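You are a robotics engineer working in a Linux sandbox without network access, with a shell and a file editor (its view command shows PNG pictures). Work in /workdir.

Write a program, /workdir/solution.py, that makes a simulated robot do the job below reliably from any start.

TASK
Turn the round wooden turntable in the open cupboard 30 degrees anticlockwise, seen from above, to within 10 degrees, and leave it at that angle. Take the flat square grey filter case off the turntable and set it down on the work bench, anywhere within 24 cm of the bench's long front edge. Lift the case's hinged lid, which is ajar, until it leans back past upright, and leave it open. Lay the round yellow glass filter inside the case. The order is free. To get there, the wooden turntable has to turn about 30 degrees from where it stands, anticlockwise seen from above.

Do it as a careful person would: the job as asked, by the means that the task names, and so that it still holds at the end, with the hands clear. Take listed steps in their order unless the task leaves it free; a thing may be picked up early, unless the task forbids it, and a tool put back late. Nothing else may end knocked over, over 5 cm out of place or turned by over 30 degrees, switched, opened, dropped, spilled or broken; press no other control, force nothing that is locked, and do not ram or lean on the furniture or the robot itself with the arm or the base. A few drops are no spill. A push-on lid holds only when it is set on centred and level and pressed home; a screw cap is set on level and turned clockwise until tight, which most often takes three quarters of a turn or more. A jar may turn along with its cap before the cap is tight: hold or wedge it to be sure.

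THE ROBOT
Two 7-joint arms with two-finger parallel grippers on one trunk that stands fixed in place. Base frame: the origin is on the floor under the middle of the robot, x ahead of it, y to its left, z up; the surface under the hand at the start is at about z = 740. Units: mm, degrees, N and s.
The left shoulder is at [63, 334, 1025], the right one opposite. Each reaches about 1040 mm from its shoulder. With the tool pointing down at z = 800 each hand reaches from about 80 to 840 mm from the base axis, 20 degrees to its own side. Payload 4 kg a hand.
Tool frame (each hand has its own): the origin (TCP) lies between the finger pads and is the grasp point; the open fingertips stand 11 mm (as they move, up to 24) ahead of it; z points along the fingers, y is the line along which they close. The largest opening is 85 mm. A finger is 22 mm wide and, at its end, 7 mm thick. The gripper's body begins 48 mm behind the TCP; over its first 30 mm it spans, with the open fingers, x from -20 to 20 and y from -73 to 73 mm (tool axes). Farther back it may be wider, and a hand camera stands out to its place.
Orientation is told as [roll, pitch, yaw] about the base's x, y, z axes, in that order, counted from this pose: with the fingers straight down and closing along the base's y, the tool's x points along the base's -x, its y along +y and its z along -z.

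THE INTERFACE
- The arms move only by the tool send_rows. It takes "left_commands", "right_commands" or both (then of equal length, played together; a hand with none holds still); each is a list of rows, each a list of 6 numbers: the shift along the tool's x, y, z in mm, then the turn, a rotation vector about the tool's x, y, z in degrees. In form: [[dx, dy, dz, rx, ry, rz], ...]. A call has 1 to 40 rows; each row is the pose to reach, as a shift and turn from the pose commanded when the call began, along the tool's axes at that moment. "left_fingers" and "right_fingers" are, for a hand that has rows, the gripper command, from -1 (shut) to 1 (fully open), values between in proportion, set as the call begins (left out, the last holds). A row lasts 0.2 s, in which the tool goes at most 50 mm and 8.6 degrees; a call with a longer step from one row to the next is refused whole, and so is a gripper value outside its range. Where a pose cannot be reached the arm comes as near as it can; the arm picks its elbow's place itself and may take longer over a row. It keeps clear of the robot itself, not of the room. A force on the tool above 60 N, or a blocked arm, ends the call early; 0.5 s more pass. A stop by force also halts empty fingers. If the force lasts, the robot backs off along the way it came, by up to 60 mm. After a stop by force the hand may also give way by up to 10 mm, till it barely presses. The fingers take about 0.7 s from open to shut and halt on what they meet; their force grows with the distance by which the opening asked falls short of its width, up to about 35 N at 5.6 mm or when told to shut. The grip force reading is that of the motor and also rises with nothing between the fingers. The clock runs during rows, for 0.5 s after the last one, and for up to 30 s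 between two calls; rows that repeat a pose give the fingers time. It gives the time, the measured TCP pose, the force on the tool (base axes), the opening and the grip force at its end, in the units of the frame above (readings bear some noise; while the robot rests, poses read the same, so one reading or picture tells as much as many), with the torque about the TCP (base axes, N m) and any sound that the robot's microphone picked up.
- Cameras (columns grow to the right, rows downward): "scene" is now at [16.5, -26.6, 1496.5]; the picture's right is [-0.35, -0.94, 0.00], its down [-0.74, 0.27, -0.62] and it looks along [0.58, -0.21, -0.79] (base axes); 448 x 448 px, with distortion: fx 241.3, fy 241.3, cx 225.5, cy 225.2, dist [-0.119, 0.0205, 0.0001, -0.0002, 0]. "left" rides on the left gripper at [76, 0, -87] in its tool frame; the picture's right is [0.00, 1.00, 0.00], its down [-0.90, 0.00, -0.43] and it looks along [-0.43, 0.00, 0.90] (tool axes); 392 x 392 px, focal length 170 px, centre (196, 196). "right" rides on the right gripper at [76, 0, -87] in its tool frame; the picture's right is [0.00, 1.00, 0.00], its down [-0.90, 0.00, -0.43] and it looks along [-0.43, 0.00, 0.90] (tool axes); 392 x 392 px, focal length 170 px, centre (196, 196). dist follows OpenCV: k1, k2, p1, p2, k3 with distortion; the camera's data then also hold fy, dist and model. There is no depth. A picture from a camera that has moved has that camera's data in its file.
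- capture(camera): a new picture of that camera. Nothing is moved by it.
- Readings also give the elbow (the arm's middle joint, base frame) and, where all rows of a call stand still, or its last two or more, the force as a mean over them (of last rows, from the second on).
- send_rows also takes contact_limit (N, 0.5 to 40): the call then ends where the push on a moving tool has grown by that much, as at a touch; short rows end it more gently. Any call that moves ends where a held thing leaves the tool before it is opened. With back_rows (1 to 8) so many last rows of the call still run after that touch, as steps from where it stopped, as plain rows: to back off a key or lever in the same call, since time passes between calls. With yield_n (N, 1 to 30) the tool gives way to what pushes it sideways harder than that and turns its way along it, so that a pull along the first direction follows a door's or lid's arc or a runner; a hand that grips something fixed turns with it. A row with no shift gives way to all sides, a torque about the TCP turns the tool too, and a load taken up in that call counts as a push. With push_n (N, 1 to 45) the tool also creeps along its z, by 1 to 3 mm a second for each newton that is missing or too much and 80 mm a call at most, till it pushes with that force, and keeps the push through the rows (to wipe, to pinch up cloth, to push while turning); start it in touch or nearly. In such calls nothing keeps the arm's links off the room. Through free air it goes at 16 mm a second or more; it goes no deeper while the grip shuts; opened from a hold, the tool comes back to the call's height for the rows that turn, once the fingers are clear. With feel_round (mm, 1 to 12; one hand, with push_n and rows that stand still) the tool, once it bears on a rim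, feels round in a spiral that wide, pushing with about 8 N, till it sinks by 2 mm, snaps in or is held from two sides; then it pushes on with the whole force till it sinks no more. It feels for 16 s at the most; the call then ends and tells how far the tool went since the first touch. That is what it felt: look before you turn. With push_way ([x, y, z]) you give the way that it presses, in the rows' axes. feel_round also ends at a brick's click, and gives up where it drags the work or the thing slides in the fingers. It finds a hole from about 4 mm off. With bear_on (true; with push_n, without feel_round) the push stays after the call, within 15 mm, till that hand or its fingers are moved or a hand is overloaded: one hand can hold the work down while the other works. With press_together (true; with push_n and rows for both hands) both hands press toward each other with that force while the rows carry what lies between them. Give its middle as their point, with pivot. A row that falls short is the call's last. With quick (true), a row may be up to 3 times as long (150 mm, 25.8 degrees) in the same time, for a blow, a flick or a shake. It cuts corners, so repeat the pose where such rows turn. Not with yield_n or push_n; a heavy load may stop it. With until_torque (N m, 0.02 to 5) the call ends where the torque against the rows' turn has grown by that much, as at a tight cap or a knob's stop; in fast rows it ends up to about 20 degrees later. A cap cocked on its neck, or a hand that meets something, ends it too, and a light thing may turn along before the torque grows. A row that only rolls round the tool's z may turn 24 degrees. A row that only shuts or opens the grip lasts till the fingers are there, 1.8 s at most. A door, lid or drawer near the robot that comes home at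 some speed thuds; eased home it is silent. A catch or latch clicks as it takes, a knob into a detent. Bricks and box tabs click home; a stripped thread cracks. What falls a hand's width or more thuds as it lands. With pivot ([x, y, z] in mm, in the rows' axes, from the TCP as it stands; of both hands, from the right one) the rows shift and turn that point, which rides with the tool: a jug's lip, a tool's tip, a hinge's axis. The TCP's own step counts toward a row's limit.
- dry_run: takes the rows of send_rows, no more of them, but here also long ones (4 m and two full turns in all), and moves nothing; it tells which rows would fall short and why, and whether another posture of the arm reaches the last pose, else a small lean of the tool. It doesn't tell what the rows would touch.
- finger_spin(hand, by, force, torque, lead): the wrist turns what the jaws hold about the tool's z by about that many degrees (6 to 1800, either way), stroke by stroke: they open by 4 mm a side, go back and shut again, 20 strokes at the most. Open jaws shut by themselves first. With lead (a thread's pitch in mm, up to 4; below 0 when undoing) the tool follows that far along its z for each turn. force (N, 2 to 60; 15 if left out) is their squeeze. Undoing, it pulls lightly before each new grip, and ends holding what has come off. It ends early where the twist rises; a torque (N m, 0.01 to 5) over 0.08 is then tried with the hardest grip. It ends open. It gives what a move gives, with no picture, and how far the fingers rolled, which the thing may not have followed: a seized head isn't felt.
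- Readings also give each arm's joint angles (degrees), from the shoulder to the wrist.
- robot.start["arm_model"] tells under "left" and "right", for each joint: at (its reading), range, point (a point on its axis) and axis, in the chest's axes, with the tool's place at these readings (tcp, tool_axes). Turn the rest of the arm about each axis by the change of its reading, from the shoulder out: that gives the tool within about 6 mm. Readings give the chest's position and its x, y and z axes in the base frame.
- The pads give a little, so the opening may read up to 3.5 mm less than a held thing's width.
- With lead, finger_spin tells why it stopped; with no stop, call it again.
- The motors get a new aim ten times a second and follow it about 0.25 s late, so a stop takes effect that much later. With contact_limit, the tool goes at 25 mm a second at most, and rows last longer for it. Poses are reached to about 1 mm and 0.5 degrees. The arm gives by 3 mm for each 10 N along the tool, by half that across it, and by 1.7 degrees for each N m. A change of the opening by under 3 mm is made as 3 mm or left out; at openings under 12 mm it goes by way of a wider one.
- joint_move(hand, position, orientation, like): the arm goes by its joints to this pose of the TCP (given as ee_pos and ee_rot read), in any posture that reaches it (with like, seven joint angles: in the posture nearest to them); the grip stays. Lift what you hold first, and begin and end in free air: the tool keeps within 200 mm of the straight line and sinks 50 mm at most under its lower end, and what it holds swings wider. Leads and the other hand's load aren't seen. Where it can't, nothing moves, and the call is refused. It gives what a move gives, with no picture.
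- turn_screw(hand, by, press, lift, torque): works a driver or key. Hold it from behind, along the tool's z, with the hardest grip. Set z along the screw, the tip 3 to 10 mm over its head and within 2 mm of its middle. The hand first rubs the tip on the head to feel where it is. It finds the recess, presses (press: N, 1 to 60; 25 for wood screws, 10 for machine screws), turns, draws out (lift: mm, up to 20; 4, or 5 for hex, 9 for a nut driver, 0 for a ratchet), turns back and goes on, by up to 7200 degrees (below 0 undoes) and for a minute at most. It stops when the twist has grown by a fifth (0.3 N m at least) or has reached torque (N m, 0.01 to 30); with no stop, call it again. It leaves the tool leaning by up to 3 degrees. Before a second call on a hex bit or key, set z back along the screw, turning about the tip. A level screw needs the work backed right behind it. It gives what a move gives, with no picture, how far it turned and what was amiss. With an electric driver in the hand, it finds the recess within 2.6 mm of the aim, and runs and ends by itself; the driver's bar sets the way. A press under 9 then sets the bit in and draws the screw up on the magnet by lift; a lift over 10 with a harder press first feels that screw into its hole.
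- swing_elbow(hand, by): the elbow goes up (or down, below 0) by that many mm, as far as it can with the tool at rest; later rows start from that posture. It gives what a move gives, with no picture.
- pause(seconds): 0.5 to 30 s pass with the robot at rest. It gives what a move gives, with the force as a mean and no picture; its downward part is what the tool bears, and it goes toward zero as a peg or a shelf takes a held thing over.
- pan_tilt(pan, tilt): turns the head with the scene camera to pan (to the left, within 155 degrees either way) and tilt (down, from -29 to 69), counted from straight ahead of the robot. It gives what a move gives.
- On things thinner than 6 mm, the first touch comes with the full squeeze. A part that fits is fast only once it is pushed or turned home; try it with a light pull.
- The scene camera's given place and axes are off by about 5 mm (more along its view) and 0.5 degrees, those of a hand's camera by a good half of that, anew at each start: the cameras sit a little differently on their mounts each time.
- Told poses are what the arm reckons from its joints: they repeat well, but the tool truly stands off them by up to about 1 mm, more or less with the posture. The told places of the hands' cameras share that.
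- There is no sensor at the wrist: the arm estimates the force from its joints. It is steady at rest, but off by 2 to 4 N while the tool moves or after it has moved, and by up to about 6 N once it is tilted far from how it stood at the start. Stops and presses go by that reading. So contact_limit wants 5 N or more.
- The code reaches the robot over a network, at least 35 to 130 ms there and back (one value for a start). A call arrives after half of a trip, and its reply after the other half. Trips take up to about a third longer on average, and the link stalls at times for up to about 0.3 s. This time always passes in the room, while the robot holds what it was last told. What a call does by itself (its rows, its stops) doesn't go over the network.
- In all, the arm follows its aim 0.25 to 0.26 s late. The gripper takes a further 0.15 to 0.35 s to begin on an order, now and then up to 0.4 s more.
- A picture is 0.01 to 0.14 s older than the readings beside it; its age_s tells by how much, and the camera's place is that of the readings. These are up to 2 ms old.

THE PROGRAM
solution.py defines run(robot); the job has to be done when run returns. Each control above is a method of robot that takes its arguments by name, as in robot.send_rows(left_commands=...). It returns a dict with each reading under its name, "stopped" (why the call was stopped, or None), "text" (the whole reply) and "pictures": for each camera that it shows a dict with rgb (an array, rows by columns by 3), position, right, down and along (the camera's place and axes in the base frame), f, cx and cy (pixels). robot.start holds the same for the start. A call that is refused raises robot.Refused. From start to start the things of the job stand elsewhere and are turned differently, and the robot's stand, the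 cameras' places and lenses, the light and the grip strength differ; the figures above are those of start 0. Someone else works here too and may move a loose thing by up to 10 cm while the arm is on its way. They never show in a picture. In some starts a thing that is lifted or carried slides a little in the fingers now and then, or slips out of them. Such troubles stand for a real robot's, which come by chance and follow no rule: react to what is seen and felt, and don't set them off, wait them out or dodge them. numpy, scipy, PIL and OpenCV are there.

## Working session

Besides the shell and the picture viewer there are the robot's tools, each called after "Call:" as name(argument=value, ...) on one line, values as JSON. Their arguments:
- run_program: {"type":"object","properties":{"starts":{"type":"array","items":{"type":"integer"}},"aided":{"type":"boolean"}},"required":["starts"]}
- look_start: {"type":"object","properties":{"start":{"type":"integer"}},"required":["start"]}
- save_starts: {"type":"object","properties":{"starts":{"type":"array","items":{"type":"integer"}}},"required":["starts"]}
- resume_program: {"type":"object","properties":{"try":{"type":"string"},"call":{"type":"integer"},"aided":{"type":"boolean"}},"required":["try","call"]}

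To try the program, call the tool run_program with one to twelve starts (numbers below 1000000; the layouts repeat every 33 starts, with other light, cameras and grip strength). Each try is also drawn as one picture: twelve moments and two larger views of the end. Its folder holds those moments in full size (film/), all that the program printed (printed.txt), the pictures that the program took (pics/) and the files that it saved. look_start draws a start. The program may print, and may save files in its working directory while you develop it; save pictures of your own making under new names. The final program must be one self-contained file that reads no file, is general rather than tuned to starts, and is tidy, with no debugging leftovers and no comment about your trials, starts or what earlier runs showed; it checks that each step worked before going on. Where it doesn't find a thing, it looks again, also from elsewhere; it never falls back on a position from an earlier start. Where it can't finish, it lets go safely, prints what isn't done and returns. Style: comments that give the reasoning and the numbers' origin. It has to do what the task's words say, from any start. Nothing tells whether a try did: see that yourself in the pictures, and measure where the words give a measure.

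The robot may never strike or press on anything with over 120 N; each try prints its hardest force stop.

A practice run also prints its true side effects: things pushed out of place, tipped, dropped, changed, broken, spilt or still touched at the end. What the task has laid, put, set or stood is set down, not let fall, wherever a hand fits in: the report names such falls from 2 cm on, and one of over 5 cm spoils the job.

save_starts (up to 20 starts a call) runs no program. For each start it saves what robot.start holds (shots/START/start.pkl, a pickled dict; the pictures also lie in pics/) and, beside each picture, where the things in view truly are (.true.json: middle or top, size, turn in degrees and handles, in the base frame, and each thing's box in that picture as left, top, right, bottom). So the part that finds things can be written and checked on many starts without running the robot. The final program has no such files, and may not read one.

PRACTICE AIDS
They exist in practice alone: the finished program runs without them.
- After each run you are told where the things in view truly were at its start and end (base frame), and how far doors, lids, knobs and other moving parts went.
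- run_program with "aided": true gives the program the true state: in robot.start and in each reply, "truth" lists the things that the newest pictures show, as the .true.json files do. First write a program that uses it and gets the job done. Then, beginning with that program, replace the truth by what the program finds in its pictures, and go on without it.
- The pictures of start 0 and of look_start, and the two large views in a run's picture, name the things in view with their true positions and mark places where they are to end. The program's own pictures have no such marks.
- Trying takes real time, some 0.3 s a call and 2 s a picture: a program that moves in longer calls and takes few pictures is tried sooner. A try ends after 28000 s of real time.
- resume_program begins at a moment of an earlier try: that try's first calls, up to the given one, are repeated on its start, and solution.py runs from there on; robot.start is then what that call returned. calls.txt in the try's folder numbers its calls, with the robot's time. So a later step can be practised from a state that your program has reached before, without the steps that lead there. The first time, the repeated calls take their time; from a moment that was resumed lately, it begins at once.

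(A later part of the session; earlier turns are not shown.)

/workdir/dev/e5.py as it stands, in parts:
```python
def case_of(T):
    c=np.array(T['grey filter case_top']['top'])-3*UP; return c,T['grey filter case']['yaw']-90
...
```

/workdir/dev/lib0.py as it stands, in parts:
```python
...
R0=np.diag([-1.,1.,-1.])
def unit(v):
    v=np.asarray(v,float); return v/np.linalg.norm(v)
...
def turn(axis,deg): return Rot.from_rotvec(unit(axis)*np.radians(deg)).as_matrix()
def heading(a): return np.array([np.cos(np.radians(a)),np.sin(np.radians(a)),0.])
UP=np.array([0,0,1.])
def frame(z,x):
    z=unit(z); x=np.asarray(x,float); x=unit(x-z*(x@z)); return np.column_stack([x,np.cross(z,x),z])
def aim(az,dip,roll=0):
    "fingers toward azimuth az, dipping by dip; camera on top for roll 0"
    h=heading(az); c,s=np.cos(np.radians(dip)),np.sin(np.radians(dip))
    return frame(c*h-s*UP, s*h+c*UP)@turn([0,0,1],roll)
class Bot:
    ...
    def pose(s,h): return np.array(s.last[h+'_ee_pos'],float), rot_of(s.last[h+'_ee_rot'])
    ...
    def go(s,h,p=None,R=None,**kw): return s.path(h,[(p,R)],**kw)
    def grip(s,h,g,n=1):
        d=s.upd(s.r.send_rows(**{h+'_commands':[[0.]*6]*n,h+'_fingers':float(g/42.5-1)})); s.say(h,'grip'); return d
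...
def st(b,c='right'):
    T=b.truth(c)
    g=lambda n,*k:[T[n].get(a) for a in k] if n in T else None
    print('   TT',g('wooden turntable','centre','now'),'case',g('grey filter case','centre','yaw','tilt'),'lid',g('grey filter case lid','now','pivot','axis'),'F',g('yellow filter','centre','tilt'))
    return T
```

```bash
cd /workdir/dev; cat > mimic.py <<'E'
from kin import *
import re,glob,json
np.set_printoptions(precision=0,suppress=True,linewidth=200)
def jac(h,q):
    m=AM[h]; R=np.eye(3); t=np.zeros(3); P=[];A=[]
    for i in range(7):
        p=np.array(m['point'][i]); P.append(R@p+t+CH); A.append(R@unit(m['axis'][i]))
        Q=turn(m['axis'][i],q[i]-m['at'][i]); t=R@(p-Q@p)+t; R=R@Q
    x=R@np.array(m['tcp'])+t+CH; A=np.array(A)
    return x,R@np.array(m['tool_axes']).T,np.vstack([np.cross(A,(x-np.array(P))/1000).T,A.T])
def follow(h,q,q1,W):
    p0,Ra,_=jac(h,q); p1,Rb,_=jac(h,q1); rv=Rot.from_matrix(Rb@Ra.T).as_rotvec(); q=q.copy(); lim=np.array(AM[h]['range'])
    for s in list(np.linspace(0,1,40))+[1,1]:
        x,R,J=jac(h,q); e=np.r_[(p0+(p1-p0)*s-x)/1000,Rot.from_matrix(Rot.from_rotvec(rv*s).as_matrix()@Ra@R.T).as_rotvec()]
        q=np.clip(q+np.degrees(W*(J.T@np.linalg.solve((J*W)@J.T+1e-5*np.eye(6),e))),lim[:,0],lim[:,1])
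    return q
pairs=[]
for f in glob.glob('../runs/007*/log.txt')+glob.glob('../runs/00[3-6]*/printed.txt'):
    last={}
    for l in open(f):
        m=re.match(r'(\w+) (left|right) t .* q (\[[^]]*\])',l)
        if m:
            q=np.array(json.loads(m[3]))
            if m[1]=='path' and m[2] in last and abs(q-last[m[2]]).max()>25: pairs.append((m[2],last[m[2]],q))
            last[m[2]]=q
for h,a,b in pairs: print(h,a,b,follow(h,a,b,np.ones(7))-b)
E
python3 mimic.py
```

```text
right [ 15.  57. -12. 100. -37. -77. 112.] [-10.  55.  -5. 104.  24. -69.  86.] [-0.  0. -1. -0.  0.  0.  0.]
right [  4.  24. -15. 103. -72. -19.  68.] [ 12.  30. -16.  92. -99. -38.  83.] [ 1. -0.  1.  0. -1.  1.  0.]
right [ 10.  37. -16.  84. -99. -35.  86.] [-30.  26. -40. 110. -44. -10.  59.] [ 0. -0.  0.  0.  1.  0. -1.]
right [-30.  26. -40. 110. -44. -10.  59.] [-43.  65. -52. 113. -10. -28.  63.] [ 0. -0.  0.  0.  0.  0. -0.]
right [-19.  50. -13. 114.  33. -35.  -1.] [-37.  58. -16. 108. 139. -54. -25.] [ 3. -1.  4.  0. -3. -2.  3.]
right [-40.  54. -12. 102. 144. -66. -28.] [-56.  65. -32. 100. 157. -65.  53.] [-3.  2. -6. -0.  5.  2. -5.]
right [-52.  68. -34. 106. 154. -54.  54.] [-28.  35. -27. 120. 154. -36.  31.] [-1.  0. -1. -0.  1.  0. -1.]
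right [-28.  35. -27. 120. 154. -36.  31.] [ 30.  26.   9. 116. 174. -39. -13.] [-3. -0. -4. -0.  0.  0. -3.]
right [ 30.  26.   9. 116. 174. -39. -13.] [ 60.  34.  33. 109. 175. -48. -22.] [-1. -0. -1. -0.  0.  0. -1.]
right [ 22.  56. -14. 104. -44. -83. 112.] [ -4.  53.  -3. 115.  18. -77.  88.] [-1.  0. -1. -0.  0.  0.  1.]
right [  4.  22. -27. 108. -75. -32.  67.] [-45.  52. -67. 107. -14. -19.  61.] [  2.  -4.   7.   0.  15.   1. -19.]
right [-35.  57. -61.  96. -14. -19.  62.] [-16.  41. -29.  85. -29.   8.  55.] [-0.  0. -0. -0.  0. -0. -0.]
right [-15.  39. -27.  83. -29.  11.  53.] [-19.  19. -33. 118. -41. -12.  47.] [ 1. -0.  2.  0.  2.  0. -3.]
right [-19.  19. -33. 118. -41. -12.  47.] [-33.  58. -42. 123.  -1. -40.  44.] [-1.  1. -1. -0. -1. -0.  2.]
right [-11.  48. -10. 124.  21. -45.   5.] [-32.  56. -13. 121. 127. -48. -12.] [ 3. -1.  4.  0. -3. -3.  3.]
right [ 24.  58. -19.  98. -47. -85. 118.] [ -1.  53.  -9. 114.  11. -76.  94.] [-0.  0. -1. -0.  0.  0.  1.]
right [  22.   37.  -16.   84. -101.  -46.   81.] [ -7.  20. -29. 117. -53. -18.  53.] [ 3. -1.  5.  0.  3.  1. -4.]
right [ -7.  20. -29. 117. -53. -18.  53.] [-23.  57. -40. 123.  -7. -44.  42.] [-0.  0. -0. -0. -0. -0.  0.]
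right [ -4.  49. -12. 124.  11. -45.   9.] [-28.  57. -19. 123. 120. -41. -11.] [ 3. -1.  4.  0. -3. -3.  3.]
right [-32.  50. -12. 120. 130. -54. -17.] [-53.  64. -36. 118. 150. -47.  58.] [ 0. -0.  0.  0. -1. -0.  1.]
right [-48.  70. -39. 122. 144. -35.  62.] [-13.  32. -29. 128. 141. -24.  30.] [-0.  0. -1. -0.  1.  0. -1.]
right [-13.  32. -29. 128. 141. -24.  30.] [ 51.  27.  14. 114. 171. -41. -26.] [-5. -0. -7. -0.  4.  0. -5.]
right [ -90.  -19. -104.  130.  -19.  -17.   -5.] [-143.  -28. -142.  116.   29.  -35.  -36.] [-3.  1. -4.  0. -2.  1.  3.]
right [-143.  -28. -142.  116.   29.  -35.  -36.] [-145.  -69. -145.  121.   -8.  -97.  -33.] [-3.  1. -4.  0.  2. -1.  4.]
right [-145.  -69. -145.  121.   -8.  -97.  -33.] [-145.  -58. -104.   91.   51.  -80.  -80.] [ -9.  13. -25.   0.  11.  16.  12.]
right [-145.  -58. -104.   91.   51.  -80.  -80.] [-123.  -55.  -98.   93.   68.  -34. -114.] [ 0. -2.  2. -0. -0. -2. -2.]
right [ 21.  56. -14. 104. -44. -84. 113.] [ -4.  53.  -4. 115.  18. -77.  89.] [-1.  0. -1. -0.  0.  0.  1.]
right [  1.  40. -42.  90. -86. -54.  78.] [-27.  23. -52. 122. -56. -25.  61.] [-1.  1. -1. -0. -1. -1.  1.]
right [-27.  23. -52. 122. -56. -25.  61.] [-44.  66. -54. 125.  -3. -34.  64.] [ 0. -0.  0.  0.  0.  0. -0.]
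right [-44.  66. -54. 125.  -3. -34.  64.] [-68.  80. -63. 121.  28.  46.  96.] [-0.  0. -0. -0.  1.  0. -1.]
right [-60.  79. -65. 133.  24.  29.  90.] [-75.  74. -76. 121.  17.  56.  96.] [ 0. -0.  0.  0. -0. -0.  0.]
right [ 40.  55.  13. 105. -50. -69.  98.] [ 14.  54.  22. 115.  14. -82.  70.] [-1. -0. -1. -0.  0.  0.  1.]
right [ 12.  53.  23. 130.  16. -96.  73.] [ 84.  62.  92.  99. -64.  22.  91.] [-22. -30. -59.  -1. -38. -54.  62.]
right [ 32.   2. -10. 139. -55. -53.  32.] [ 48.  26. -15. 111. -90. -85.  44.] [ 0. -0.  0.  0. -0.  0.  0.]
right [ 48.  26. -15. 111. -90. -85.  44.] [ 52.  52.  -9.  88. -90. -93.  39.] [-0.  0. -0. -0.  0. -0. -0.]
right [ 52.  52.  -9.  88. -90. -93.  39.] [-17.  37.  -7. 139.  31. -79.   1.] [13. -0. 17.  0.  1. -5. -9.]
right [-17.  37.  -7. 139.  31. -79.   1.] [  13.   59.  -18.  131.  -19. -114.   12.] [-2.  1. -3. -0.  2. -1.  3.]
right [  3.  43. -34. 133. -27. -92.  24.] [ 22.  38.  -6. 134. -27. -84.  97.] [-0.  0. -1. -0. -0. -0.  0.]
```

```bash
cd /workdir; python3 - <<'E'
s=open('dev/e5.py').read()
s+='''    b.go('right',b.pose('right')[0]+[0,-150,200],aim(95,90,-90))
    T=st(b,'scene')
    for k in range(2):
        F=np.array(T['yellow filter']['centre']); b.go('left',F+[0,0,150 if k==0 else 60],R0); T=st(b,'left')
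    F=np.array(T['yellow filter']['centre'])
    b.go('left',[F[0],F[1],740+20.5],step=10); b.grip('left',0); st(b,'left')
    b.go('left',[F[0],F[1],740+60],step=10); T=st(b,'left')
    c,fr=case_of(T); R=frame(-UP,heading(fr-45))
    b.go('left',[F[0],F[1],740+160],step=20); st(b,'left')
    b.go('left',c+[0,0,160],R,step=20); T=st(b,'left'); c,fr=case_of(T)
    b.go('left',c+[0,0,50],step=20); st(b,'left')
    b.go('left',c+[0,0,20],step=3,contact_limit=5); b.grip('left',69); b.go('left',c+[0,0,150],step=15); st(b,'left')
'''
s+='''
_run=run
def run(robot):
    import io,contextlib,traceback
    f=open('log.txt','w')
    with contextlib.redirect_stdout(f):
        try: _run(robot)
        except Exception: traceback.print_exc(file=f)
    f.close()
'''
open('solution.py','w').write(open('dev/lib0.py').read()+s)
E
```

```text
(no output)
```

Call:
run_program(starts=[3,4,5,6,7,8,9,10,11,12], aided=true)

```text
start 3: the program ran to its end; ended at 100 s after 61 calls; force stops 0; side effects: filter yellow is still touched; picture: runs/008_start3/film.png
truly, at the start (base frame, mm): wooden turntable middle [960.0, -190.0, 973.0], turned to -0.0 degrees (shut 0.0, open 360.0); grey filter case middle [884.0, -85.0, 990.0], turned -135.0 degrees; bench front strip top [365.0, 0.0, 740.0], turned -90.0 degrees; grey filter case lid middle [888.0, -88.0, 1020.0], turned to 24.6 degrees (shut 0.0, open 125.0); yellow filter middle [336.0, 115.0, 743.0], turned -27.0 degrees; grey filter case top [885.0, -85.0, 986.0], turned -135.0 degrees; wide-angle lens front cap middle [532.0, 68.0, 841.0], turned -70.0 degrees; wide-angle lens focus ring middle [532.0, 68.0, 804.0], turned to 0.0 degrees (shut 0.0, open 120.0); wide-angle lens middle [532.0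, 68.0, 792.0], turned -70.0 degrees
truly, at the end (base frame, mm): wooden turntable middle [960.0, -190.0, 973.0], turned to 30.8 degrees (shut 0.0, open 360.0); grey filter case middle [378.0, -184.0, 747.0], turned 5.0 degrees; bench front strip top [365.0, 0.0, 740.0], turned -90.0 degrees; grey filter case lid middle [372.0, -109.0, 797.0], turned to 120.1 degrees (shut 0.0, open 125.0); yellow filter middle [367.0, -112.0, 880.0], turned 11.0 degrees; grey filter case top [378.0, -183.0, 743.0], turned 5.0 degrees; ultra-wide lens front cap middle [530.0, -70.0, 799.0], turned -115.0 degrees; ultra-wide lens focus ring middle [530.0, -70.0, 787.0], turned to 0.0 degrees (shut 0.0, open 120.0); ultra-wide lens middle [530.0, -70.0, 771.0], turned -115.0 degrees; wide-angle lens front cap middle [532.0, 68.0, 841.0], turned -70.0 degrees; wide-angle lens focus ring middle [532.0, 68.0, 804.0], turned to 0.0 degrees (shut 0.0, open 120.0); wide-angle lens middle [532.0, 68.0, 792.0], turned -70.0 degrees; reportage lens front cap middle [622.0, 0.0, 829.0], turned -82.0 degrees; rear lens cap middle [532.0, 68.0, 747.0], turned -70.0 degrees; reportage lens focus ring middle [622.0, 0.0, 799.0], turned to 0.0 degrees (shut 0.0, open 120.0); reportage lens middle [622.0, 0.0, 786.0], turned -82.0 degrees
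truly, parts that move: wooden turntable turns from 0 (shut) to 360 (open) degrees: -0 at the start, -0.2 to 30.8 on the way, 30.8 at the end; grey filter case lid turns from 0 (shut) to 125 (open) degrees: 24.6 at the start, 23.8 to 120.3 on the way, 120.1 at the end; wide-angle lens focus ring turns from 0 (shut) to 120 (open) degrees: 0 at the start, 0 to 0 on the way, 0 at the end; reportage lens focus ring turns from 0 (shut) to 120 (open) degrees: 0 at the start, 0 to 0 on the way, 0 at the end; right cupboard door turns from 0 (shut) to 128 (open) degrees: 128 at the start, 128 to 128 on the way, 128 at the end; ultra-wide lens focus ring turns from 0 (shut) to 120 (open) degrees: 0 at the start, 0 to 0 on the way, 0 at the end; telephoto lens aperture ring turns from 0 (shut) to 51 (open) degrees: 0 at the start, 0 to 0 on the way, 0 at the end; portrait lens focus ring turns from 0 (shut) to 120 (open) degrees: 0 at the start, 0 to 0 on the way, 0 at the end

start 4: the program ran to its end; ended at 93 s after 61 calls; force stops 0; side effects: filter yellow is still touched; picture: runs/008_start4/film.png
truly, at the start (base frame, mm): wooden turntable middle [960.0, -240.0, 973.0], turned to -0.0 degrees (shut 0.0, open 360.0); grey filter case middle [884.0, -135.0, 990.0], turned -135.0 degrees; bench front strip top [365.0, -50.0, 740.0], turned -90.0 degrees; grey filter case lid middle [888.0, -138.0, 1020.0], turned to 24.6 degrees (shut 0.0, open 125.0); yellow filter middle [414.0, 63.0, 743.0], turned -134.0 degrees; grey filter case top [885.0, -135.0, 986.0], turned -135.0 degrees; wide-angle lens front cap middle [532.0, 18.0, 841.0], turned -70.0 degrees; wide-angle lens focus ring middle [532.0, 18.0, 804.0], turned to 0.0 degrees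 (shut 0.0, open 120.0); wide-angle lens middle [532.0, 18.0, 792.0], turned -70.0 degrees
truly, at the end (base frame, mm): wooden turntable middle [960.0, -240.0, 973.0], turned to 29.4 degrees (shut 0.0, open 360.0); grey filter case middle [380.0, -233.0, 747.0], turned 5.0 degrees; bench front strip top [365.0, -50.0, 740.0], turned -90.0 degrees; grey filter case lid middle [374.0, -158.0, 797.0], turned to 120.5 degrees (shut 0.0, open 125.0); yellow filter middle [379.0, -155.0, 882.0], turned -96.0 degrees; grey filter case top [380.0, -232.0, 743.0], turned 5.0 degrees; ultra-wide lens front cap middle [530.0, -120.0, 799.0], turned -115.0 degrees; ultra-wide lens focus ring middle [530.0, -120.0, 787.0], turned to 0.0 degrees (shut 0.0, open 120.0); ultra-wide lens middle [530.0, -120.0, 771.0], turned -115.0 degrees; ultra-wide lens aperture ring middle [530.0, -120.0, 760.0], turned to 0.0 degrees (shut 0.0, open 51.0); wide-angle lens front cap middle [532.0, 18.0, 841.0], turned -70.0 degrees; wide-angle lens focus ring middle [532.0, 18.0, 804.0], turned to 0.0 degrees (shut 0.0, open 120.0); wide-angle lens middle [532.0, 18.0, 792.0], turned -70.0 degrees; reportage lens front cap middle [622.0, -50.0, 829.0], turned -82.0 degrees; rear lens cap middle [532.0, 18.0, 747.0], turned -70.0 degrees; reportage lens focus ring middle [622.0, -50.0, 799.0], turned to 0.0 degrees (shut 0.0, open 120.0)
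truly, parts that move: wooden turntable turns from 0 (shut) to 360 (open) degrees: -0 at the start, -0 to 29.6 on the way, 29.4 at the end; grey filter case lid turns from 0 (shut) to 125 (open) degrees: 24.6 at the start, 23.4 to 120.6 on the way, 120.5 at the end; wide-angle lens focus ring turns from 0 (shut) to 120 (open) degrees: 0 at the start, 0 to 0 on the way, 0 at the end; reportage lens focus ring turns from 0 (shut) to 120 (open) degrees: 0 at the start, 0 to 0 on the way, 0 at the end; right cupboard door turns from 0 (shut) to 128 (open) degrees: 128 at the start, 128 to 128 on the way, 128 at the end; ultra-wide lens focus ring turns from 0 (shut) to 120 (open) degrees: 0 at the start, 0 to 0 on the way, 0 at the end; ultra-wide lens aperture ring turns from 0 (shut) to 51 (open) degrees: 0 at the start, 0 to 0 on the way, 0 at the end; telephoto lens aperture ring turns from 0 (shut) to 51 (open) degrees: 0 at the start, 0 to 0 on the way, 0 at the end

start 5: the program ran to its end; ended at 96 s after 61 calls; force stops 0; side effects: filter yellow is still touched; picture: runs/008_start5/film.png
truly, at the start (base frame, mm): wooden turntable middle [910.0, -190.0, 973.0], turned to -0.0 degrees (shut 0.0, open 360.0); grey filter case middle [834.0, -85.0, 990.0], turned -135.0 degrees; bench front strip top [315.0, 0.0, 740.0], turned -90.0 degrees; grey filter case lid middle [838.0, -88.0, 1020.0], turned to 24.6 degrees (shut 0.0, open 125.0); yellow filter middle [313.0, 110.0, 743.0], turned 78.0 degrees; grey filter case top [835.0, -85.0, 986.0], turned -135.0 degrees; wide-angle lens front cap middle [482.0, 68.0, 841.0], turned -70.0 degrees; wide-angle lens focus ring middle [482.0, 68.0, 804.0], turned to 0.0 degrees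 (shut 0.0, open 120.0); cupboard wing latch middle [540.0, -545.0, 1172.0], turned to 90.0 degrees (shut 0.0, open 90.0); wide-angle lens middle [482.0, 68.0, 792.0], turned -70.0 degrees; ultra-wide lens front cap middle [480.0, -70.0, 799.0], turned -115.0 degrees
truly, at the end (base frame, mm): wooden turntable middle [910.0, -190.0, 973.0], turned to 30.6 degrees (shut 0.0, open 360.0); grey filter case middle [329.0, -181.0, 747.0], turned 5.0 degrees; bench front strip top [315.0, 0.0, 740.0], turned -90.0 degrees; grey filter case lid middle [323.0, -107.0, 797.0], turned to 120.1 degrees (shut 0.0, open 125.0); yellow filter middle [325.0, -104.0, 881.0], turned 115.0 degrees; grey filter case top [329.0, -181.0, 743.0], turned 5.0 degrees; ultra-wide lens front cap middle [480.0, -70.0, 799.0], turned -115.0 degrees; ultra-wide lens focus ring middle [480.0, -70.0, 787.0], turned to 0.0 degrees (shut 0.0, open 120.0); ultra-wide lens middle [480.0, -70.0, 771.0], turned -115.0 degrees; wide-angle lens front cap middle [482.0, 68.0, 841.0], turned -70.0 degrees; wide-angle lens focus ring middle [482.0, 68.0, 804.0], turned to 0.0 degrees (shut 0.0, open 120.0); wide-angle lens middle [482.0, 68.0, 792.0], turned -70.0 degrees; reportage lens front cap middle [572.0, 0.0, 829.0], turned -82.0 degrees; rear lens cap middle [482.0, 68.0, 747.0], turned -70.0 degrees; reportage lens focus ring middle [572.0, 0.0, 799.0], turned to 0.0 degrees (shut 0.0, open 120.0); reportage lens middle [572.0, 0.0, 786.0], turned -82.0 degrees
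truly, parts that move: wooden turntable turns from 0 (shut) to 360 (open) degrees: -0 at the start, -0 to 30.6 on the way, 30.6 at the end; grey filter case lid turns from 0 (shut) to 125 (open) degrees: 24.6 at the start, 24 to 120.6 on the way, 120.1 at the end; wide-angle lens focus ring turns from 0 (shut) to 120 (open) degrees: 0 at the start, 0 to 0 on the way, 0 at the end; cupboard wing latch turns from 0 (shut) to 90 (open) degrees: 90 at the start, 90 to 90 on the way, 90 at the end; reportage lens focus ring turns from 0 (shut) to 120 (open) degrees: 0 at the start, 0 to 0 on the way, 0 at the end; right cupboard door turns from 0 (shut) to 128 (open) degrees: 128 at the start, 128 to 128 on the way, 128 at the end; ultra-wide lens focus ring turns from 0 (shut) to 120 (open) degrees: 0 at the start, 0 to 0 on the way, 0 at the end; telephoto lens aperture ring turns from 0 (shut) to 51 (open) degrees: 0 at the start, 0 to 0 on the way, 0 at the end

start 6: the program ran to its end; ended at 92 s after 61 calls; force stops 0; side effects: filter yellow is still touched; picture: runs/008_start6/film.png
truly, at the start (base frame, mm): wooden turntable middle [910.0, -190.0, 973.0], turned to -0.0 degrees (shut 0.0, open 360.0); grey filter case middle [834.0, -85.0, 990.0], turned -135.0 degrees; bench front strip top [315.0, 0.0, 740.0], turned -90.0 degrees; grey filter case lid middle [838.0, -88.0, 1020.0], turned to 24.6 degrees (shut 0.0, open 125.0); yellow filter middle [286.0, 96.0, 743.0], turned -161.0 degrees; grey filter case top [835.0, -85.0, 986.0], turned -135.0 degrees; wide-angle lens front cap middle [482.0, 68.0, 841.0], turned -70.0 degrees; wide-angle lens focus ring middle [482.0, 68.0, 804.0], turned to 0.0 degrees (shut 0.0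, open 120.0); wide-angle lens middle [482.0, 68.0, 792.0], turned -70.0 degrees
truly, at the end (base frame, mm): wooden turntable middle [910.0, -190.0, 973.0], turned to 31.0 degrees (shut 0.0, open 360.0); grey filter case middle [327.0, -183.0, 747.0], turned 5.0 degrees; bench front strip top [315.0, 0.0, 740.0], turned -90.0 degrees; grey filter case lid middle [321.0, -109.0, 797.0], turned to 119.9 degrees (shut 0.0, open 125.0); yellow filter middle [316.0, -107.0, 880.0], turned -124.0 degrees; grey filter case top [327.0, -182.0, 743.0], turned 5.0 degrees; ultra-wide lens front cap middle [480.0, -70.0, 799.0], turned -115.0 degrees; ultra-wide lens focus ring middle [480.0, -70.0, 787.0], turned to 0.0 degrees (shut 0.0, open 120.0); ultra-wide lens middle [480.0, -70.0, 771.0], turned -115.0 degrees; wide-angle lens front cap middle [482.0, 68.0, 841.0], turned -70.0 degrees; wide-angle lens focus ring middle [482.0, 68.0, 804.0], turned to 0.0 degrees (shut 0.0, open 120.0); wide-angle lens middle [482.0, 68.0, 792.0], turned -70.0 degrees; reportage lens front cap middle [572.0, 0.0, 829.0], turned -82.0 degrees; rear lens cap middle [482.0, 68.0, 747.0], turned -70.0 degrees; reportage lens focus ring middle [572.0, 0.0, 799.0], turned to 0.0 degrees (shut 0.0, open 120.0); reportage lens middle [572.0, 0.0, 786.0], turned -82.0 degrees
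truly, parts that move: wooden turntable turns from 0 (shut) to 360 (open) degrees: -0 at the start, -0 to 31 on the way, 31 at the end; grey filter case lid turns from 0 (shut) to 125 (open) degrees: 24.6 at the start, 23.2 to 120 on the way, 119.9 at the end; wide-angle lens focus ring turns from 0 (shut) to 120 (open) degrees: 0 at the start, 0 to 0 on the way, 0 at the end; reportage lens focus ring turns from 0 (shut) to 120 (open) degrees: 0 at the start, 0 to 0 on the way, 0 at the end; right cupboard door turns from 0 (shut) to 128 (open) degrees: 128 at the start, 128 to 128 on the way, 128 at the end; ultra-wide lens focus ring turns from 0 (shut) to 120 (open) degrees: 0 at the start, 0 to 0 on the way, 0 at the end; telephoto lens aperture ring turns from 0 (shut) to 51 (open) degrees: 0 at the start, 0 to 0 on the way, 0 at the end; portrait lens focus ring turns from 0 (shut) to 120 (open) degrees: 0 at the start, 0 to 0 on the way, 0 at the end

start 7: the program ran to its end; ended at 90 s after 61 calls; force stops 0; side effects: none; picture: runs/008_start7/film.png
truly, at the start (base frame, mm): wooden turntable middle [910.0, -240.0, 973.0], turned to -0.0 degrees (shut 0.0, open 360.0); grey filter case middle [834.0, -135.0, 990.0], turned -135.0 degrees; bench front strip top [315.0, -50.0, 740.0], turned -90.0 degrees; grey filter case lid middle [838.0, -138.0, 1020.0], turned to 24.6 degrees (shut 0.0, open 125.0); yellow filter middle [346.0, 39.0, 743.0], turned 44.0 degrees; grey filter case top [835.0, -135.0, 986.0], turned -135.0 degrees; wide-angle lens front cap middle [482.0, 18.0, 841.0], turned -70.0 degrees; wide-angle lens focus ring middle [482.0, 18.0, 804.0], turned to 0.0 degrees (shut 0.0, open 120.0); wide-angle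 lens middle [482.0, 18.0, 792.0], turned -70.0 degrees; reportage lens front cap middle [572.0, -50.0, 829.0], turned -82.0 degrees; ultra-wide lens front cap middle [480.0, -120.0, 799.0], turned -115.0 degrees
truly, at the end (base frame, mm): wooden turntable middle [910.0, -240.0, 973.0], turned to 29.7 degrees (shut 0.0, open 360.0); grey filter case middle [326.0, -231.0, 747.0], turned 5.0 degrees; bench front strip top [315.0, -50.0, 740.0], turned -90.0 degrees; grey filter case lid middle [320.0, -156.0, 797.0], turned to 120.3 degrees (shut 0.0, open 125.0); yellow filter middle [291.0, 1.0, 743.0], turned 45.0 degrees; grey filter case top [326.0, -230.0, 743.0], turned 5.0 degrees; ultra-wide lens front cap middle [480.0, -120.0, 799.0], turned -115.0 degrees; ultra-wide lens focus ring middle [480.0, -120.0, 787.0], turned to 0.0 degrees (shut 0.0, open 120.0); ultra-wide lens middle [480.0, -120.0, 771.0], turned -115.0 degrees; ultra-wide lens aperture ring middle [480.0, -120.0, 760.0], turned to 0.0 degrees (shut 0.0, open 51.0); rear lens cap middle [480.0, -120.0, 747.0], turned -115.0 degrees; wide-angle lens middle [482.0, 18.0, 792.0], turned -70.0 degrees; reportage lens front cap middle [572.0, -50.0, 829.0], turned -82.0 degrees; reportage lens focus ring middle [572.0, -50.0, 799.0], turned to 0.0 degrees (shut 0.0, open 120.0); reportage lens middle [572.0, -50.0, 786.0], turned -82.0 degrees; right cupboard door middle [646.0, -505.0, 990.0], turned to 128.0 degrees (shut 0.0, open 128.0)
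truly, parts that move: wooden turntable turns from 0 (shut) to 360 (open) degrees: -0 at the start, -0 to 29.7 on the way, 29.7 at the end; grey filter case lid turns from 0 (shut) to 125 (open) degrees: 24.6 at the start, 23.9 to 120.6 on the way, 120.3 at the end; wide-angle lens focus ring turns from 0 (shut) to 120 (open) degrees: 0 at the start, 0 to 0 on the way, 0 at the end; reportage lens focus ring turns from 0 (shut) to 120 (open) degrees: 0 at the start, 0 to 0 on the way, 0 at the end; right cupboard door turns from 0 (shut) to 128 (open) degrees: 128 at the start, 128 to 128 on the way, 128 at the end; ultra-wide lens focus ring turns from 0 (shut) to 120 (open) degrees: 0 at the start, 0 to 0 on the way, 0 at the end; telephoto lens aperture ring turns from 0 (shut) to 51 (open) degrees: 0 at the start, 0 to 0 on the way, 0 at the end; portrait lens focus ring turns from 0 (shut) to 120 (open) degrees: 0 at the start, 0 to 0 on the way, 0 at the end

start 8: the program ran to its end; ended at 88 s after 61 calls; force stops 0; side effects: filter yellow is still touched; picture: runs/008_start8/film.png
truly, at the start (base frame, mm): wooden turntable middle [910.0, -190.0, 973.0], turned to -0.0 degrees (shut 0.0, open 360.0); grey filter case middle [834.0, -85.0, 990.0], turned -135.0 degrees; bench front strip top [315.0, 0.0, 740.0], turned -90.0 degrees; grey filter case lid middle [838.0, -88.0, 1020.0], turned to 24.6 degrees (shut 0.0, open 125.0); yellow filter middle [260.0, 101.0, 743.0], turned -91.0 degrees; grey filter case top [835.0, -85.0, 986.0], turned -135.0 degrees; wide-angle lens front cap middle [482.0, 68.0, 841.0], turned -70.0 degrees; wide-angle lens focus ring middle [482.0, 68.0, 804.0], turned to 0.0 degrees (shut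 0.0, open 120.0); wide-angle lens middle [482.0, 68.0, 792.0], turned -70.0 degrees; cupboard wing latch middle [540.0, -545.0, 1172.0], turned to 90.0 degrees (shut 0.0, open 90.0); ultra-wide lens front cap middle [480.0, -70.0, 799.0], turned -115.0 degrees; reportage lens front cap middle [572.0, 0.0, 829.0], turned -82.0 degrees
truly, at the end (base frame, mm): wooden turntable middle [910.0, -190.0, 973.0], turned to 29.0 degrees (shut 0.0, open 360.0); grey filter case middle [330.0, -182.0, 747.0], turned 5.0 degrees; bench front strip top [315.0, 0.0, 740.0], turned -90.0 degrees; grey filter case lid middle [324.0, -107.0, 796.0], turned to 120.5 degrees (shut 0.0, open 125.0); yellow filter middle [313.0, -113.0, 879.0], turned -53.0 degrees; grey filter case top [330.0, -181.0, 743.0], turned 5.0 degrees; ultra-wide lens front cap middle [480.0, -70.0, 799.0], turned -115.0 degrees; ultra-wide lens focus ring middle [480.0, -70.0, 787.0], turned to 0.0 degrees (shut 0.0, open 120.0); ultra-wide lens middle [480.0, -70.0, 771.0], turned -115.0 degrees; wide-angle lens front cap middle [482.0, 68.0, 841.0], turned -70.0 degrees; wide-angle lens focus ring middle [482.0, 68.0, 804.0], turned to 0.0 degrees (shut 0.0, open 120.0); wide-angle lens middle [482.0, 68.0, 792.0], turned -70.0 degrees; reportage lens front cap middle [572.0, 0.0, 829.0], turned -82.0 degrees; rear lens cap middle [482.0, 68.0, 747.0], turned -70.0 degrees; reportage lens focus ring middle [572.0, 0.0, 799.0], turned to 0.0 degrees (shut 0.0, open 120.0); reportage lens middle [572.0, 0.0, 786.0], turned -82.0 degrees
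truly, parts that move: wooden turntable turns from 0 (shut) to 360 (open) degrees: -0 at the start, -0 to 29 on the way, 29 at the end; grey filter case lid turns from 0 (shut) to 125 (open) degrees: 24.6 at the start, 23.8 to 120.6 on the way, 120.5 at the end; wide-angle lens focus ring turns from 0 (shut) to 120 (open) degrees: 0 at the start, 0 to 0 on the way, 0 at the end; cupboard wing latch turns from 0 (shut) to 90 (open) degrees: 90 at the start, 90 to 90 on the way, 90 at the end; reportage lens focus ring turns from 0 (shut) to 120 (open) degrees: 0 at the start, 0 to 0 on the way, 0 at the end; right cupboard door turns from 0 (shut) to 128 (open) degrees: 128 at the start, 128 to 128 on the way, 128 at the end; ultra-wide lens focus ring turns from 0 (shut) to 120 (open) degrees: 0 at the start, 0 to 0 on the way, 0 at the end; telephoto lens aperture ring turns from 0 (shut) to 51 (open) degrees: 0 at the start, 0 to 0 on the way, 0 at the end

start 9: the program ran to its end; ended at 88 s after 61 calls; force stops 0; side effects: none; picture: runs/008_start9/film.png
truly, at the start (base frame, mm): wooden turntable middle [910.0, -140.0, 973.0], turned to -0.0 degrees (shut 0.0, open 360.0); grey filter case middle [834.0, -35.0, 990.0], turned -135.0 degrees; bench front strip top [315.0, 50.0, 740.0], turned -90.0 degrees; grey filter case lid middle [838.0, -38.0, 1020.0], turned to 24.6 degrees (shut 0.0, open 125.0); yellow filter middle [285.0, 156.0, 743.0], turned 175.0 degrees; grey filter case top [835.0, -35.0, 986.0], turned -135.0 degrees; wide-angle lens front cap middle [482.0, 118.0, 841.0], turned -70.0 degrees; cupboard wing latch middle [540.0, -495.0, 1172.0], turned to 90.0 degrees (shut 0.0, open 90.0); wide-angle lens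 focus ring middle [482.0, 118.0, 804.0], turned to 0.0 degrees (shut 0.0, open 120.0); wide-angle lens middle [482.0, 118.0, 792.0], turned -70.0 degrees; reportage lens front cap middle [572.0, 50.0, 829.0], turned -82.0 degrees; ultra-wide lens front cap middle [480.0, -20.0, 799.0], turned -115.0 degrees
truly, at the end (base frame, mm): wooden turntable middle [910.0, -140.0, 973.0], turned to 30.2 degrees (shut 0.0, open 360.0); grey filter case middle [330.0, -131.0, 747.0], turned 5.0 degrees; bench front strip top [315.0, 50.0, 740.0], turned -90.0 degrees; grey filter case lid middle [324.0, -57.0, 796.0], turned to 120.6 degrees (shut 0.0, open 125.0); yellow filter middle [285.0, 159.0, 743.0], turned 179.0 degrees; grey filter case top [330.0, -131.0, 743.0], turned 5.0 degrees; ultra-wide lens front cap middle [480.0, -20.0, 799.0], turned -115.0 degrees; ultra-wide lens focus ring middle [480.0, -20.0, 787.0], turned to 0.0 degrees (shut 0.0, open 120.0); ultra-wide lens middle [480.0, -20.0, 771.0], turned -115.0 degrees; ultra-wide lens aperture ring middle [480.0, -20.0, 760.0], turned to 0.0 degrees (shut 0.0, open 51.0); rear lens cap middle [480.0, -20.0, 747.0], turned -115.0 degrees; wide-angle lens front cap middle [482.0, 118.0, 841.0], turned -70.0 degrees; wide-angle lens focus ring middle [482.0, 118.0, 804.0], turned to 0.0 degrees (shut 0.0, open 120.0); wide-angle lens middle [482.0, 118.0, 792.0], turned -70.0 degrees; reportage lens front cap middle [572.0, 50.0, 829.0], turned -82.0 degrees; reportage lens focus ring middle [572.0, 50.0, 799.0], turned to 0.0 degrees (shut 0.0, open 120.0)
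truly, parts that move: wooden turntable turns from 0 (shut) to 360 (open) degrees: -0 at the start, -0 to 30.2 on the way, 30.2 at the end; grey filter case lid turns from 0 (shut) to 125 (open) degrees: 24.6 at the start, 24.3 to 120.6 on the way, 120.6 at the end; cupboard wing latch turns from 0 (shut) to 90 (open) degrees: 90 at the start, 90 to 90 on the way, 90 at the end; wide-angle lens focus ring turns from 0 (shut) to 120 (open) degrees: 0 at the start, 0 to 0 on the way, 0 at the end; reportage lens focus ring turns from 0 (shut) to 120 (open) degrees: 0 at the start, 0 to 0 on the way, 0 at the end; right cupboard door turns from 0 (shut) to 128 (open) degrees: 128 at the start, 128 to 128 on the way, 128 at the end; ultra-wide lens focus ring turns from 0 (shut) to 120 (open) degrees: 0 at the start, 0 to 0 on the way, 0 at the end; telephoto lens aperture ring turns from 0 (shut) to 51 (open) degrees: 0 at the start, 0 to 0 on the way, 0 at the end

start 10: the program ran to its end; ended at 91 s after 61 calls; force stops 0; side effects: filter yellow is still touched; picture: runs/008_start10/film.png
truly, at the start (base frame, mm): wooden turntable middle [910.0, -140.0, 973.0], turned to -0.0 degrees (shut 0.0, open 360.0); grey filter case middle [834.0, -35.0, 990.0], turned -135.0 degrees; bench front strip top [315.0, 50.0, 740.0], turned -90.0 degrees; grey filter case lid middle [838.0, -38.0, 1020.0], turned to 24.6 degrees (shut 0.0, open 125.0); yellow filter middle [252.0, 169.0, 743.0], turned 141.0 degrees; grey filter case top [835.0, -35.0, 986.0], turned -135.0 degrees; cupboard wing latch middle [540.0, -495.0, 1172.0], turned to 90.0 degrees (shut 0.0, open 90.0); wide-angle lens front cap middle [482.0, 118.0, 841.0], turned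 -70.0 degrees; wide-angle lens focus ring middle [482.0, 118.0, 804.0], turned to 0.0 degrees (shut 0.0, open 120.0); wide-angle lens middle [482.0, 118.0, 792.0], turned -70.0 degrees; reportage lens front cap middle [572.0, 50.0, 829.0], turned -82.0 degrees; ultra-wide lens front cap middle [480.0, -20.0, 799.0], turned -115.0 degrees; right cupboard door middle [646.0, -405.0, 990.0], turned to 128.0 degrees (shut 0.0, open 128.0)
truly, at the end (base frame, mm): wooden turntable middle [910.0, -140.0, 973.0], turned to 30.4 degrees (shut 0.0, open 360.0); grey filter case middle [330.0, -133.0, 747.0], turned 5.0 degrees; bench front strip top [315.0, 50.0, 740.0], turned -90.0 degrees; grey filter case lid middle [324.0, -58.0, 797.0], turned to 120.1 degrees (shut 0.0, open 125.0); yellow filter middle [340.0, -50.0, 865.0], turned 175.0 degrees; grey filter case top [330.0, -132.0, 743.0], turned 5.0 degrees; ultra-wide lens front cap middle [480.0, -20.0, 799.0], turned -115.0 degrees; ultra-wide lens focus ring middle [480.0, -20.0, 787.0], turned to 0.0 degrees (shut 0.0, open 120.0); ultra-wide lens middle [480.0, -20.0, 771.0], turned -115.0 degrees; ultra-wide lens aperture ring middle [480.0, -20.0, 760.0], turned to 0.0 degrees (shut 0.0, open 51.0); rear lens cap middle [480.0, -20.0, 747.0], turned -115.0 degrees; wide-angle lens front cap middle [482.0, 118.0, 841.0], turned -70.0 degrees; wide-angle lens focus ring middle [482.0, 118.0, 804.0], turned to 0.0 degrees (shut 0.0, open 120.0); wide-angle lens middle [482.0, 118.0, 792.0], turned -70.0 degrees; rear lens cap middle [482.0, 118.0, 747.0], turned -70.0 degrees; reportage lens front cap middle [572.0, 50.0, 829.0], turned -82.0 degrees
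truly, parts that move: wooden turntable turns from 0 (shut) to 360 (open) degrees: -0 at the start, -0 to 30.4 on the way, 30.4 at the end; grey filter case lid turns from 0 (shut) to 125 (open) degrees: 24.6 at the start, 23.8 to 120.4 on the way, 120.1 at the end; cupboard wing latch turns from 0 (shut) to 90 (open) degrees: 90 at the start, 90 to 90 on the way, 90 at the end; wide-angle lens focus ring turns from 0 (shut) to 120 (open) degrees: 0 at the start, 0 to 0 on the way, 0 at the end; right cupboard door turns from 0 (shut) to 128 (open) degrees: 128 at the start, 128 to 128 on the way, 128 at the end; reportage lens focus ring turns from 0 (shut) to 120 (open) degrees: 0 at the start, 0 to 0 on the way, 0 at the end; ultra-wide lens focus ring turns from 0 (shut) to 120 (open) degrees: 0 at the start, 0 to 0 on the way, 0 at the end; telephoto lens aperture ring turns from 0 (shut) to 51 (open) degrees: 0 at the start, 0 to 0 on the way, 0 at the end

start 11: the program ran to its end; ended at 91 s after 61 calls; force stops 0; side effects: filter yellow is still touched; picture: runs/008_start11/film.png
truly, at the start (base frame, mm): wooden turntable middle [910.0, -240.0, 973.0], turned to -0.0 degrees (shut 0.0, open 360.0); grey filter case middle [834.0, -135.0, 990.0], turned -135.0 degrees; bench front strip top [315.0, -50.0, 740.0], turned -90.0 degrees; grey filter case lid middle [838.0, -138.0, 1020.0], turned to 24.6 degrees (shut 0.0, open 125.0); yellow filter middle [282.0, 70.0, 743.0], turned 23.0 degrees; grey filter case top [835.0, -135.0, 986.0], turned -135.0 degrees; wide-angle lens front cap middle [482.0, 18.0, 841.0], turned -70.0 degrees; wide-angle lens focus ring middle [482.0, 18.0, 804.0], turned to 0.0 degrees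 (shut 0.0, open 120.0); wide-angle lens middle [482.0, 18.0, 792.0], turned -70.0 degrees; cupboard wing latch middle [540.0, -595.0, 1172.0], turned to 90.0 degrees (shut 0.0, open 90.0); reportage lens front cap middle [572.0, -50.0, 829.0], turned -82.0 degrees
truly, at the end (base frame, mm): wooden turntable middle [910.0, -240.0, 973.0], turned to 30.5 degrees (shut 0.0, open 360.0); grey filter case middle [330.0, -231.0, 747.0], turned 5.0 degrees; bench front strip top [315.0, -50.0, 740.0], turned -90.0 degrees; grey filter case lid middle [323.0, -157.0, 796.0], turned to 120.6 degrees (shut 0.0, open 125.0); yellow filter middle [318.0, -161.0, 877.0], turned 61.0 degrees; grey filter case top [330.0, -231.0, 743.0], turned 5.0 degrees; ultra-wide lens front cap middle [480.0, -120.0, 799.0], turned -115.0 degrees; ultra-wide lens focus ring middle [480.0, -120.0, 787.0], turned to 0.0 degrees (shut 0.0, open 120.0); ultra-wide lens middle [480.0, -120.0, 771.0], turned -115.0 degrees; wide-angle lens focus ring middle [482.0, 18.0, 804.0], turned to 0.0 degrees (shut 0.0, open 120.0); wide-angle lens middle [482.0, 18.0, 792.0], turned -70.0 degrees; reportage lens front cap middle [572.0, -50.0, 829.0], turned -82.0 degrees; rear lens cap middle [482.0, 18.0, 747.0], turned -70.0 degrees; reportage lens focus ring middle [572.0, -50.0, 799.0], turned to 0.0 degrees (shut 0.0, open 120.0); reportage lens middle [572.0, -50.0, 786.0], turned -82.0 degrees; right cupboard door middle [646.0, -505.0, 990.0], turned to 128.0 degrees (shut 0.0, open 128.0)
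truly, parts that move: wooden turntable turns from 0 (shut) to 360 (open) degrees: -0 at the start, -0 to 30.5 on the way, 30.5 at the end; grey filter case lid turns from 0 (shut) to 125 (open) degrees: 24.6 at the start, 23.7 to 120.6 on the way, 120.6 at the end; wide-angle lens focus ring turns from 0 (shut) to 120 (open) degrees: 0 at the start, 0 to 0 on the way, 0 at the end; cupboard wing latch turns from 0 (shut) to 90 (open) degrees: 90 at the start, 90 to 90 on the way, 90 at the end; reportage lens focus ring turns from 0 (shut) to 120 (open) degrees: 0 at the start, 0 to 0 on the way, 0 at the end; right cupboard door turns from 0 (shut) to 128 (open) degrees: 128 at the start, 128 to 128 on the way, 128 at the end; ultra-wide lens focus ring turns from 0 (shut) to 120 (open) degrees: 0 at the start, 0 to 0 on the way, 0 at the end; telephoto lens aperture ring turns from 0 (shut) to 51 (open) degrees: 0 at the start, 0 to 0 on the way, 0 at the end

start 12: the program ran to its end; ended at 91 s after 61 calls; force stops 0; side effects: none; picture: runs/008_start12/film.png
truly, at the start (base frame, mm): wooden turntable middle [960.0, -240.0, 973.0], turned to -0.0 degrees (shut 0.0, open 360.0); grey filter case middle [884.0, -134.0, 990.0], turned -135.0 degrees; bench front strip top [365.0, -50.0, 740.0], turned -90.0 degrees; grey filter case lid middle [888.0, -138.0, 1020.0], turned to 24.6 degrees (shut 0.0, open 125.0); yellow filter middle [374.0, 47.0, 743.0], turned 21.0 degrees; grey filter case top [885.0, -135.0, 986.0], turned -135.0 degrees; wide-angle lens front cap middle [532.0, 18.0, 841.0], turned -70.0 degrees; wide-angle lens focus ring middle [532.0, 18.0, 804.0], turned to 0.0 degrees (shut 0.0, open 120.0); wide-angle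 lens middle [532.0, 18.0, 792.0], turned -70.0 degrees
truly, at the end (base frame, mm): wooden turntable middle [960.0, -240.0, 973.0], turned to 29.3 degrees (shut 0.0, open 360.0); grey filter case middle [381.0, -232.0, 747.0], turned 5.0 degrees; bench front strip top [365.0, -50.0, 740.0], turned -90.0 degrees; grey filter case lid middle [374.0, -158.0, 797.0], turned to 120.1 degrees (shut 0.0, open 125.0); yellow filter middle [435.0, -8.0, 743.0], turned 18.0 degrees; grey filter case top [381.0, -231.0, 743.0], turned 5.0 degrees; ultra-wide lens front cap middle [530.0, -120.0, 799.0], turned -115.0 degrees; ultra-wide lens focus ring middle [530.0, -120.0, 787.0], turned to 0.0 degrees (shut 0.0, open 120.0); ultra-wide lens middle [530.0, -120.0, 771.0], turned -115.0 degrees; ultra-wide lens aperture ring middle [530.0, -120.0, 760.0], turned to 0.0 degrees (shut 0.0, open 51.0); rear lens cap middle [530.0, -120.0, 747.0], turned -115.0 degrees; wide-angle lens front cap middle [532.0, 18.0, 841.0], turned -70.0 degrees; wide-angle lens focus ring middle [532.0, 18.0, 804.0], turned to 0.0 degrees (shut 0.0, open 120.0); wide-angle lens middle [532.0, 18.0, 792.0], turned -70.0 degrees; reportage lens front cap middle [622.0, -50.0, 829.0], turned -82.0 degrees; reportage lens focus ring middle [622.0, -50.0, 799.0], turned to 0.0 degrees (shut 0.0, open 120.0)
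truly, parts that move: wooden turntable turns from 0 (shut) to 360 (open) degrees: -0 at the start, -0 to 29.3 on the way, 29.3 at the end; grey filter case lid turns from 0 (shut) to 125 (open) degrees: 24.6 at the start, 23.8 to 120.1 on the way, 120.1 at the end; wide-angle lens focus ring turns from 0 (shut) to 120 (open) degrees: 0 at the start, 0 to 0 on the way, 0 at the end; reportage lens focus ring turns from 0 (shut) to 120 (open) degrees: 0 at the start, 0 to 0 on the way, 0 at the end; right cupboard door turns from 0 (shut) to 128 (open) degrees: 128 at the start, 128 to 128 on the way, 128 at the end; ultra-wide lens focus ring turns from 0 (shut) to 120 (open) degrees: 0 at the start, 0 to 0 on the way, 0 at the end; telephoto lens aperture ring turns from 0 (shut) to 51 (open) degrees: 0 at the start, 0 to 0 on the way, 0 at the end; portrait lens focus ring turns from 0 (shut) to 120 (open) degrees: 0 at the start, 0 to 0 on the way, 0 at the end
```

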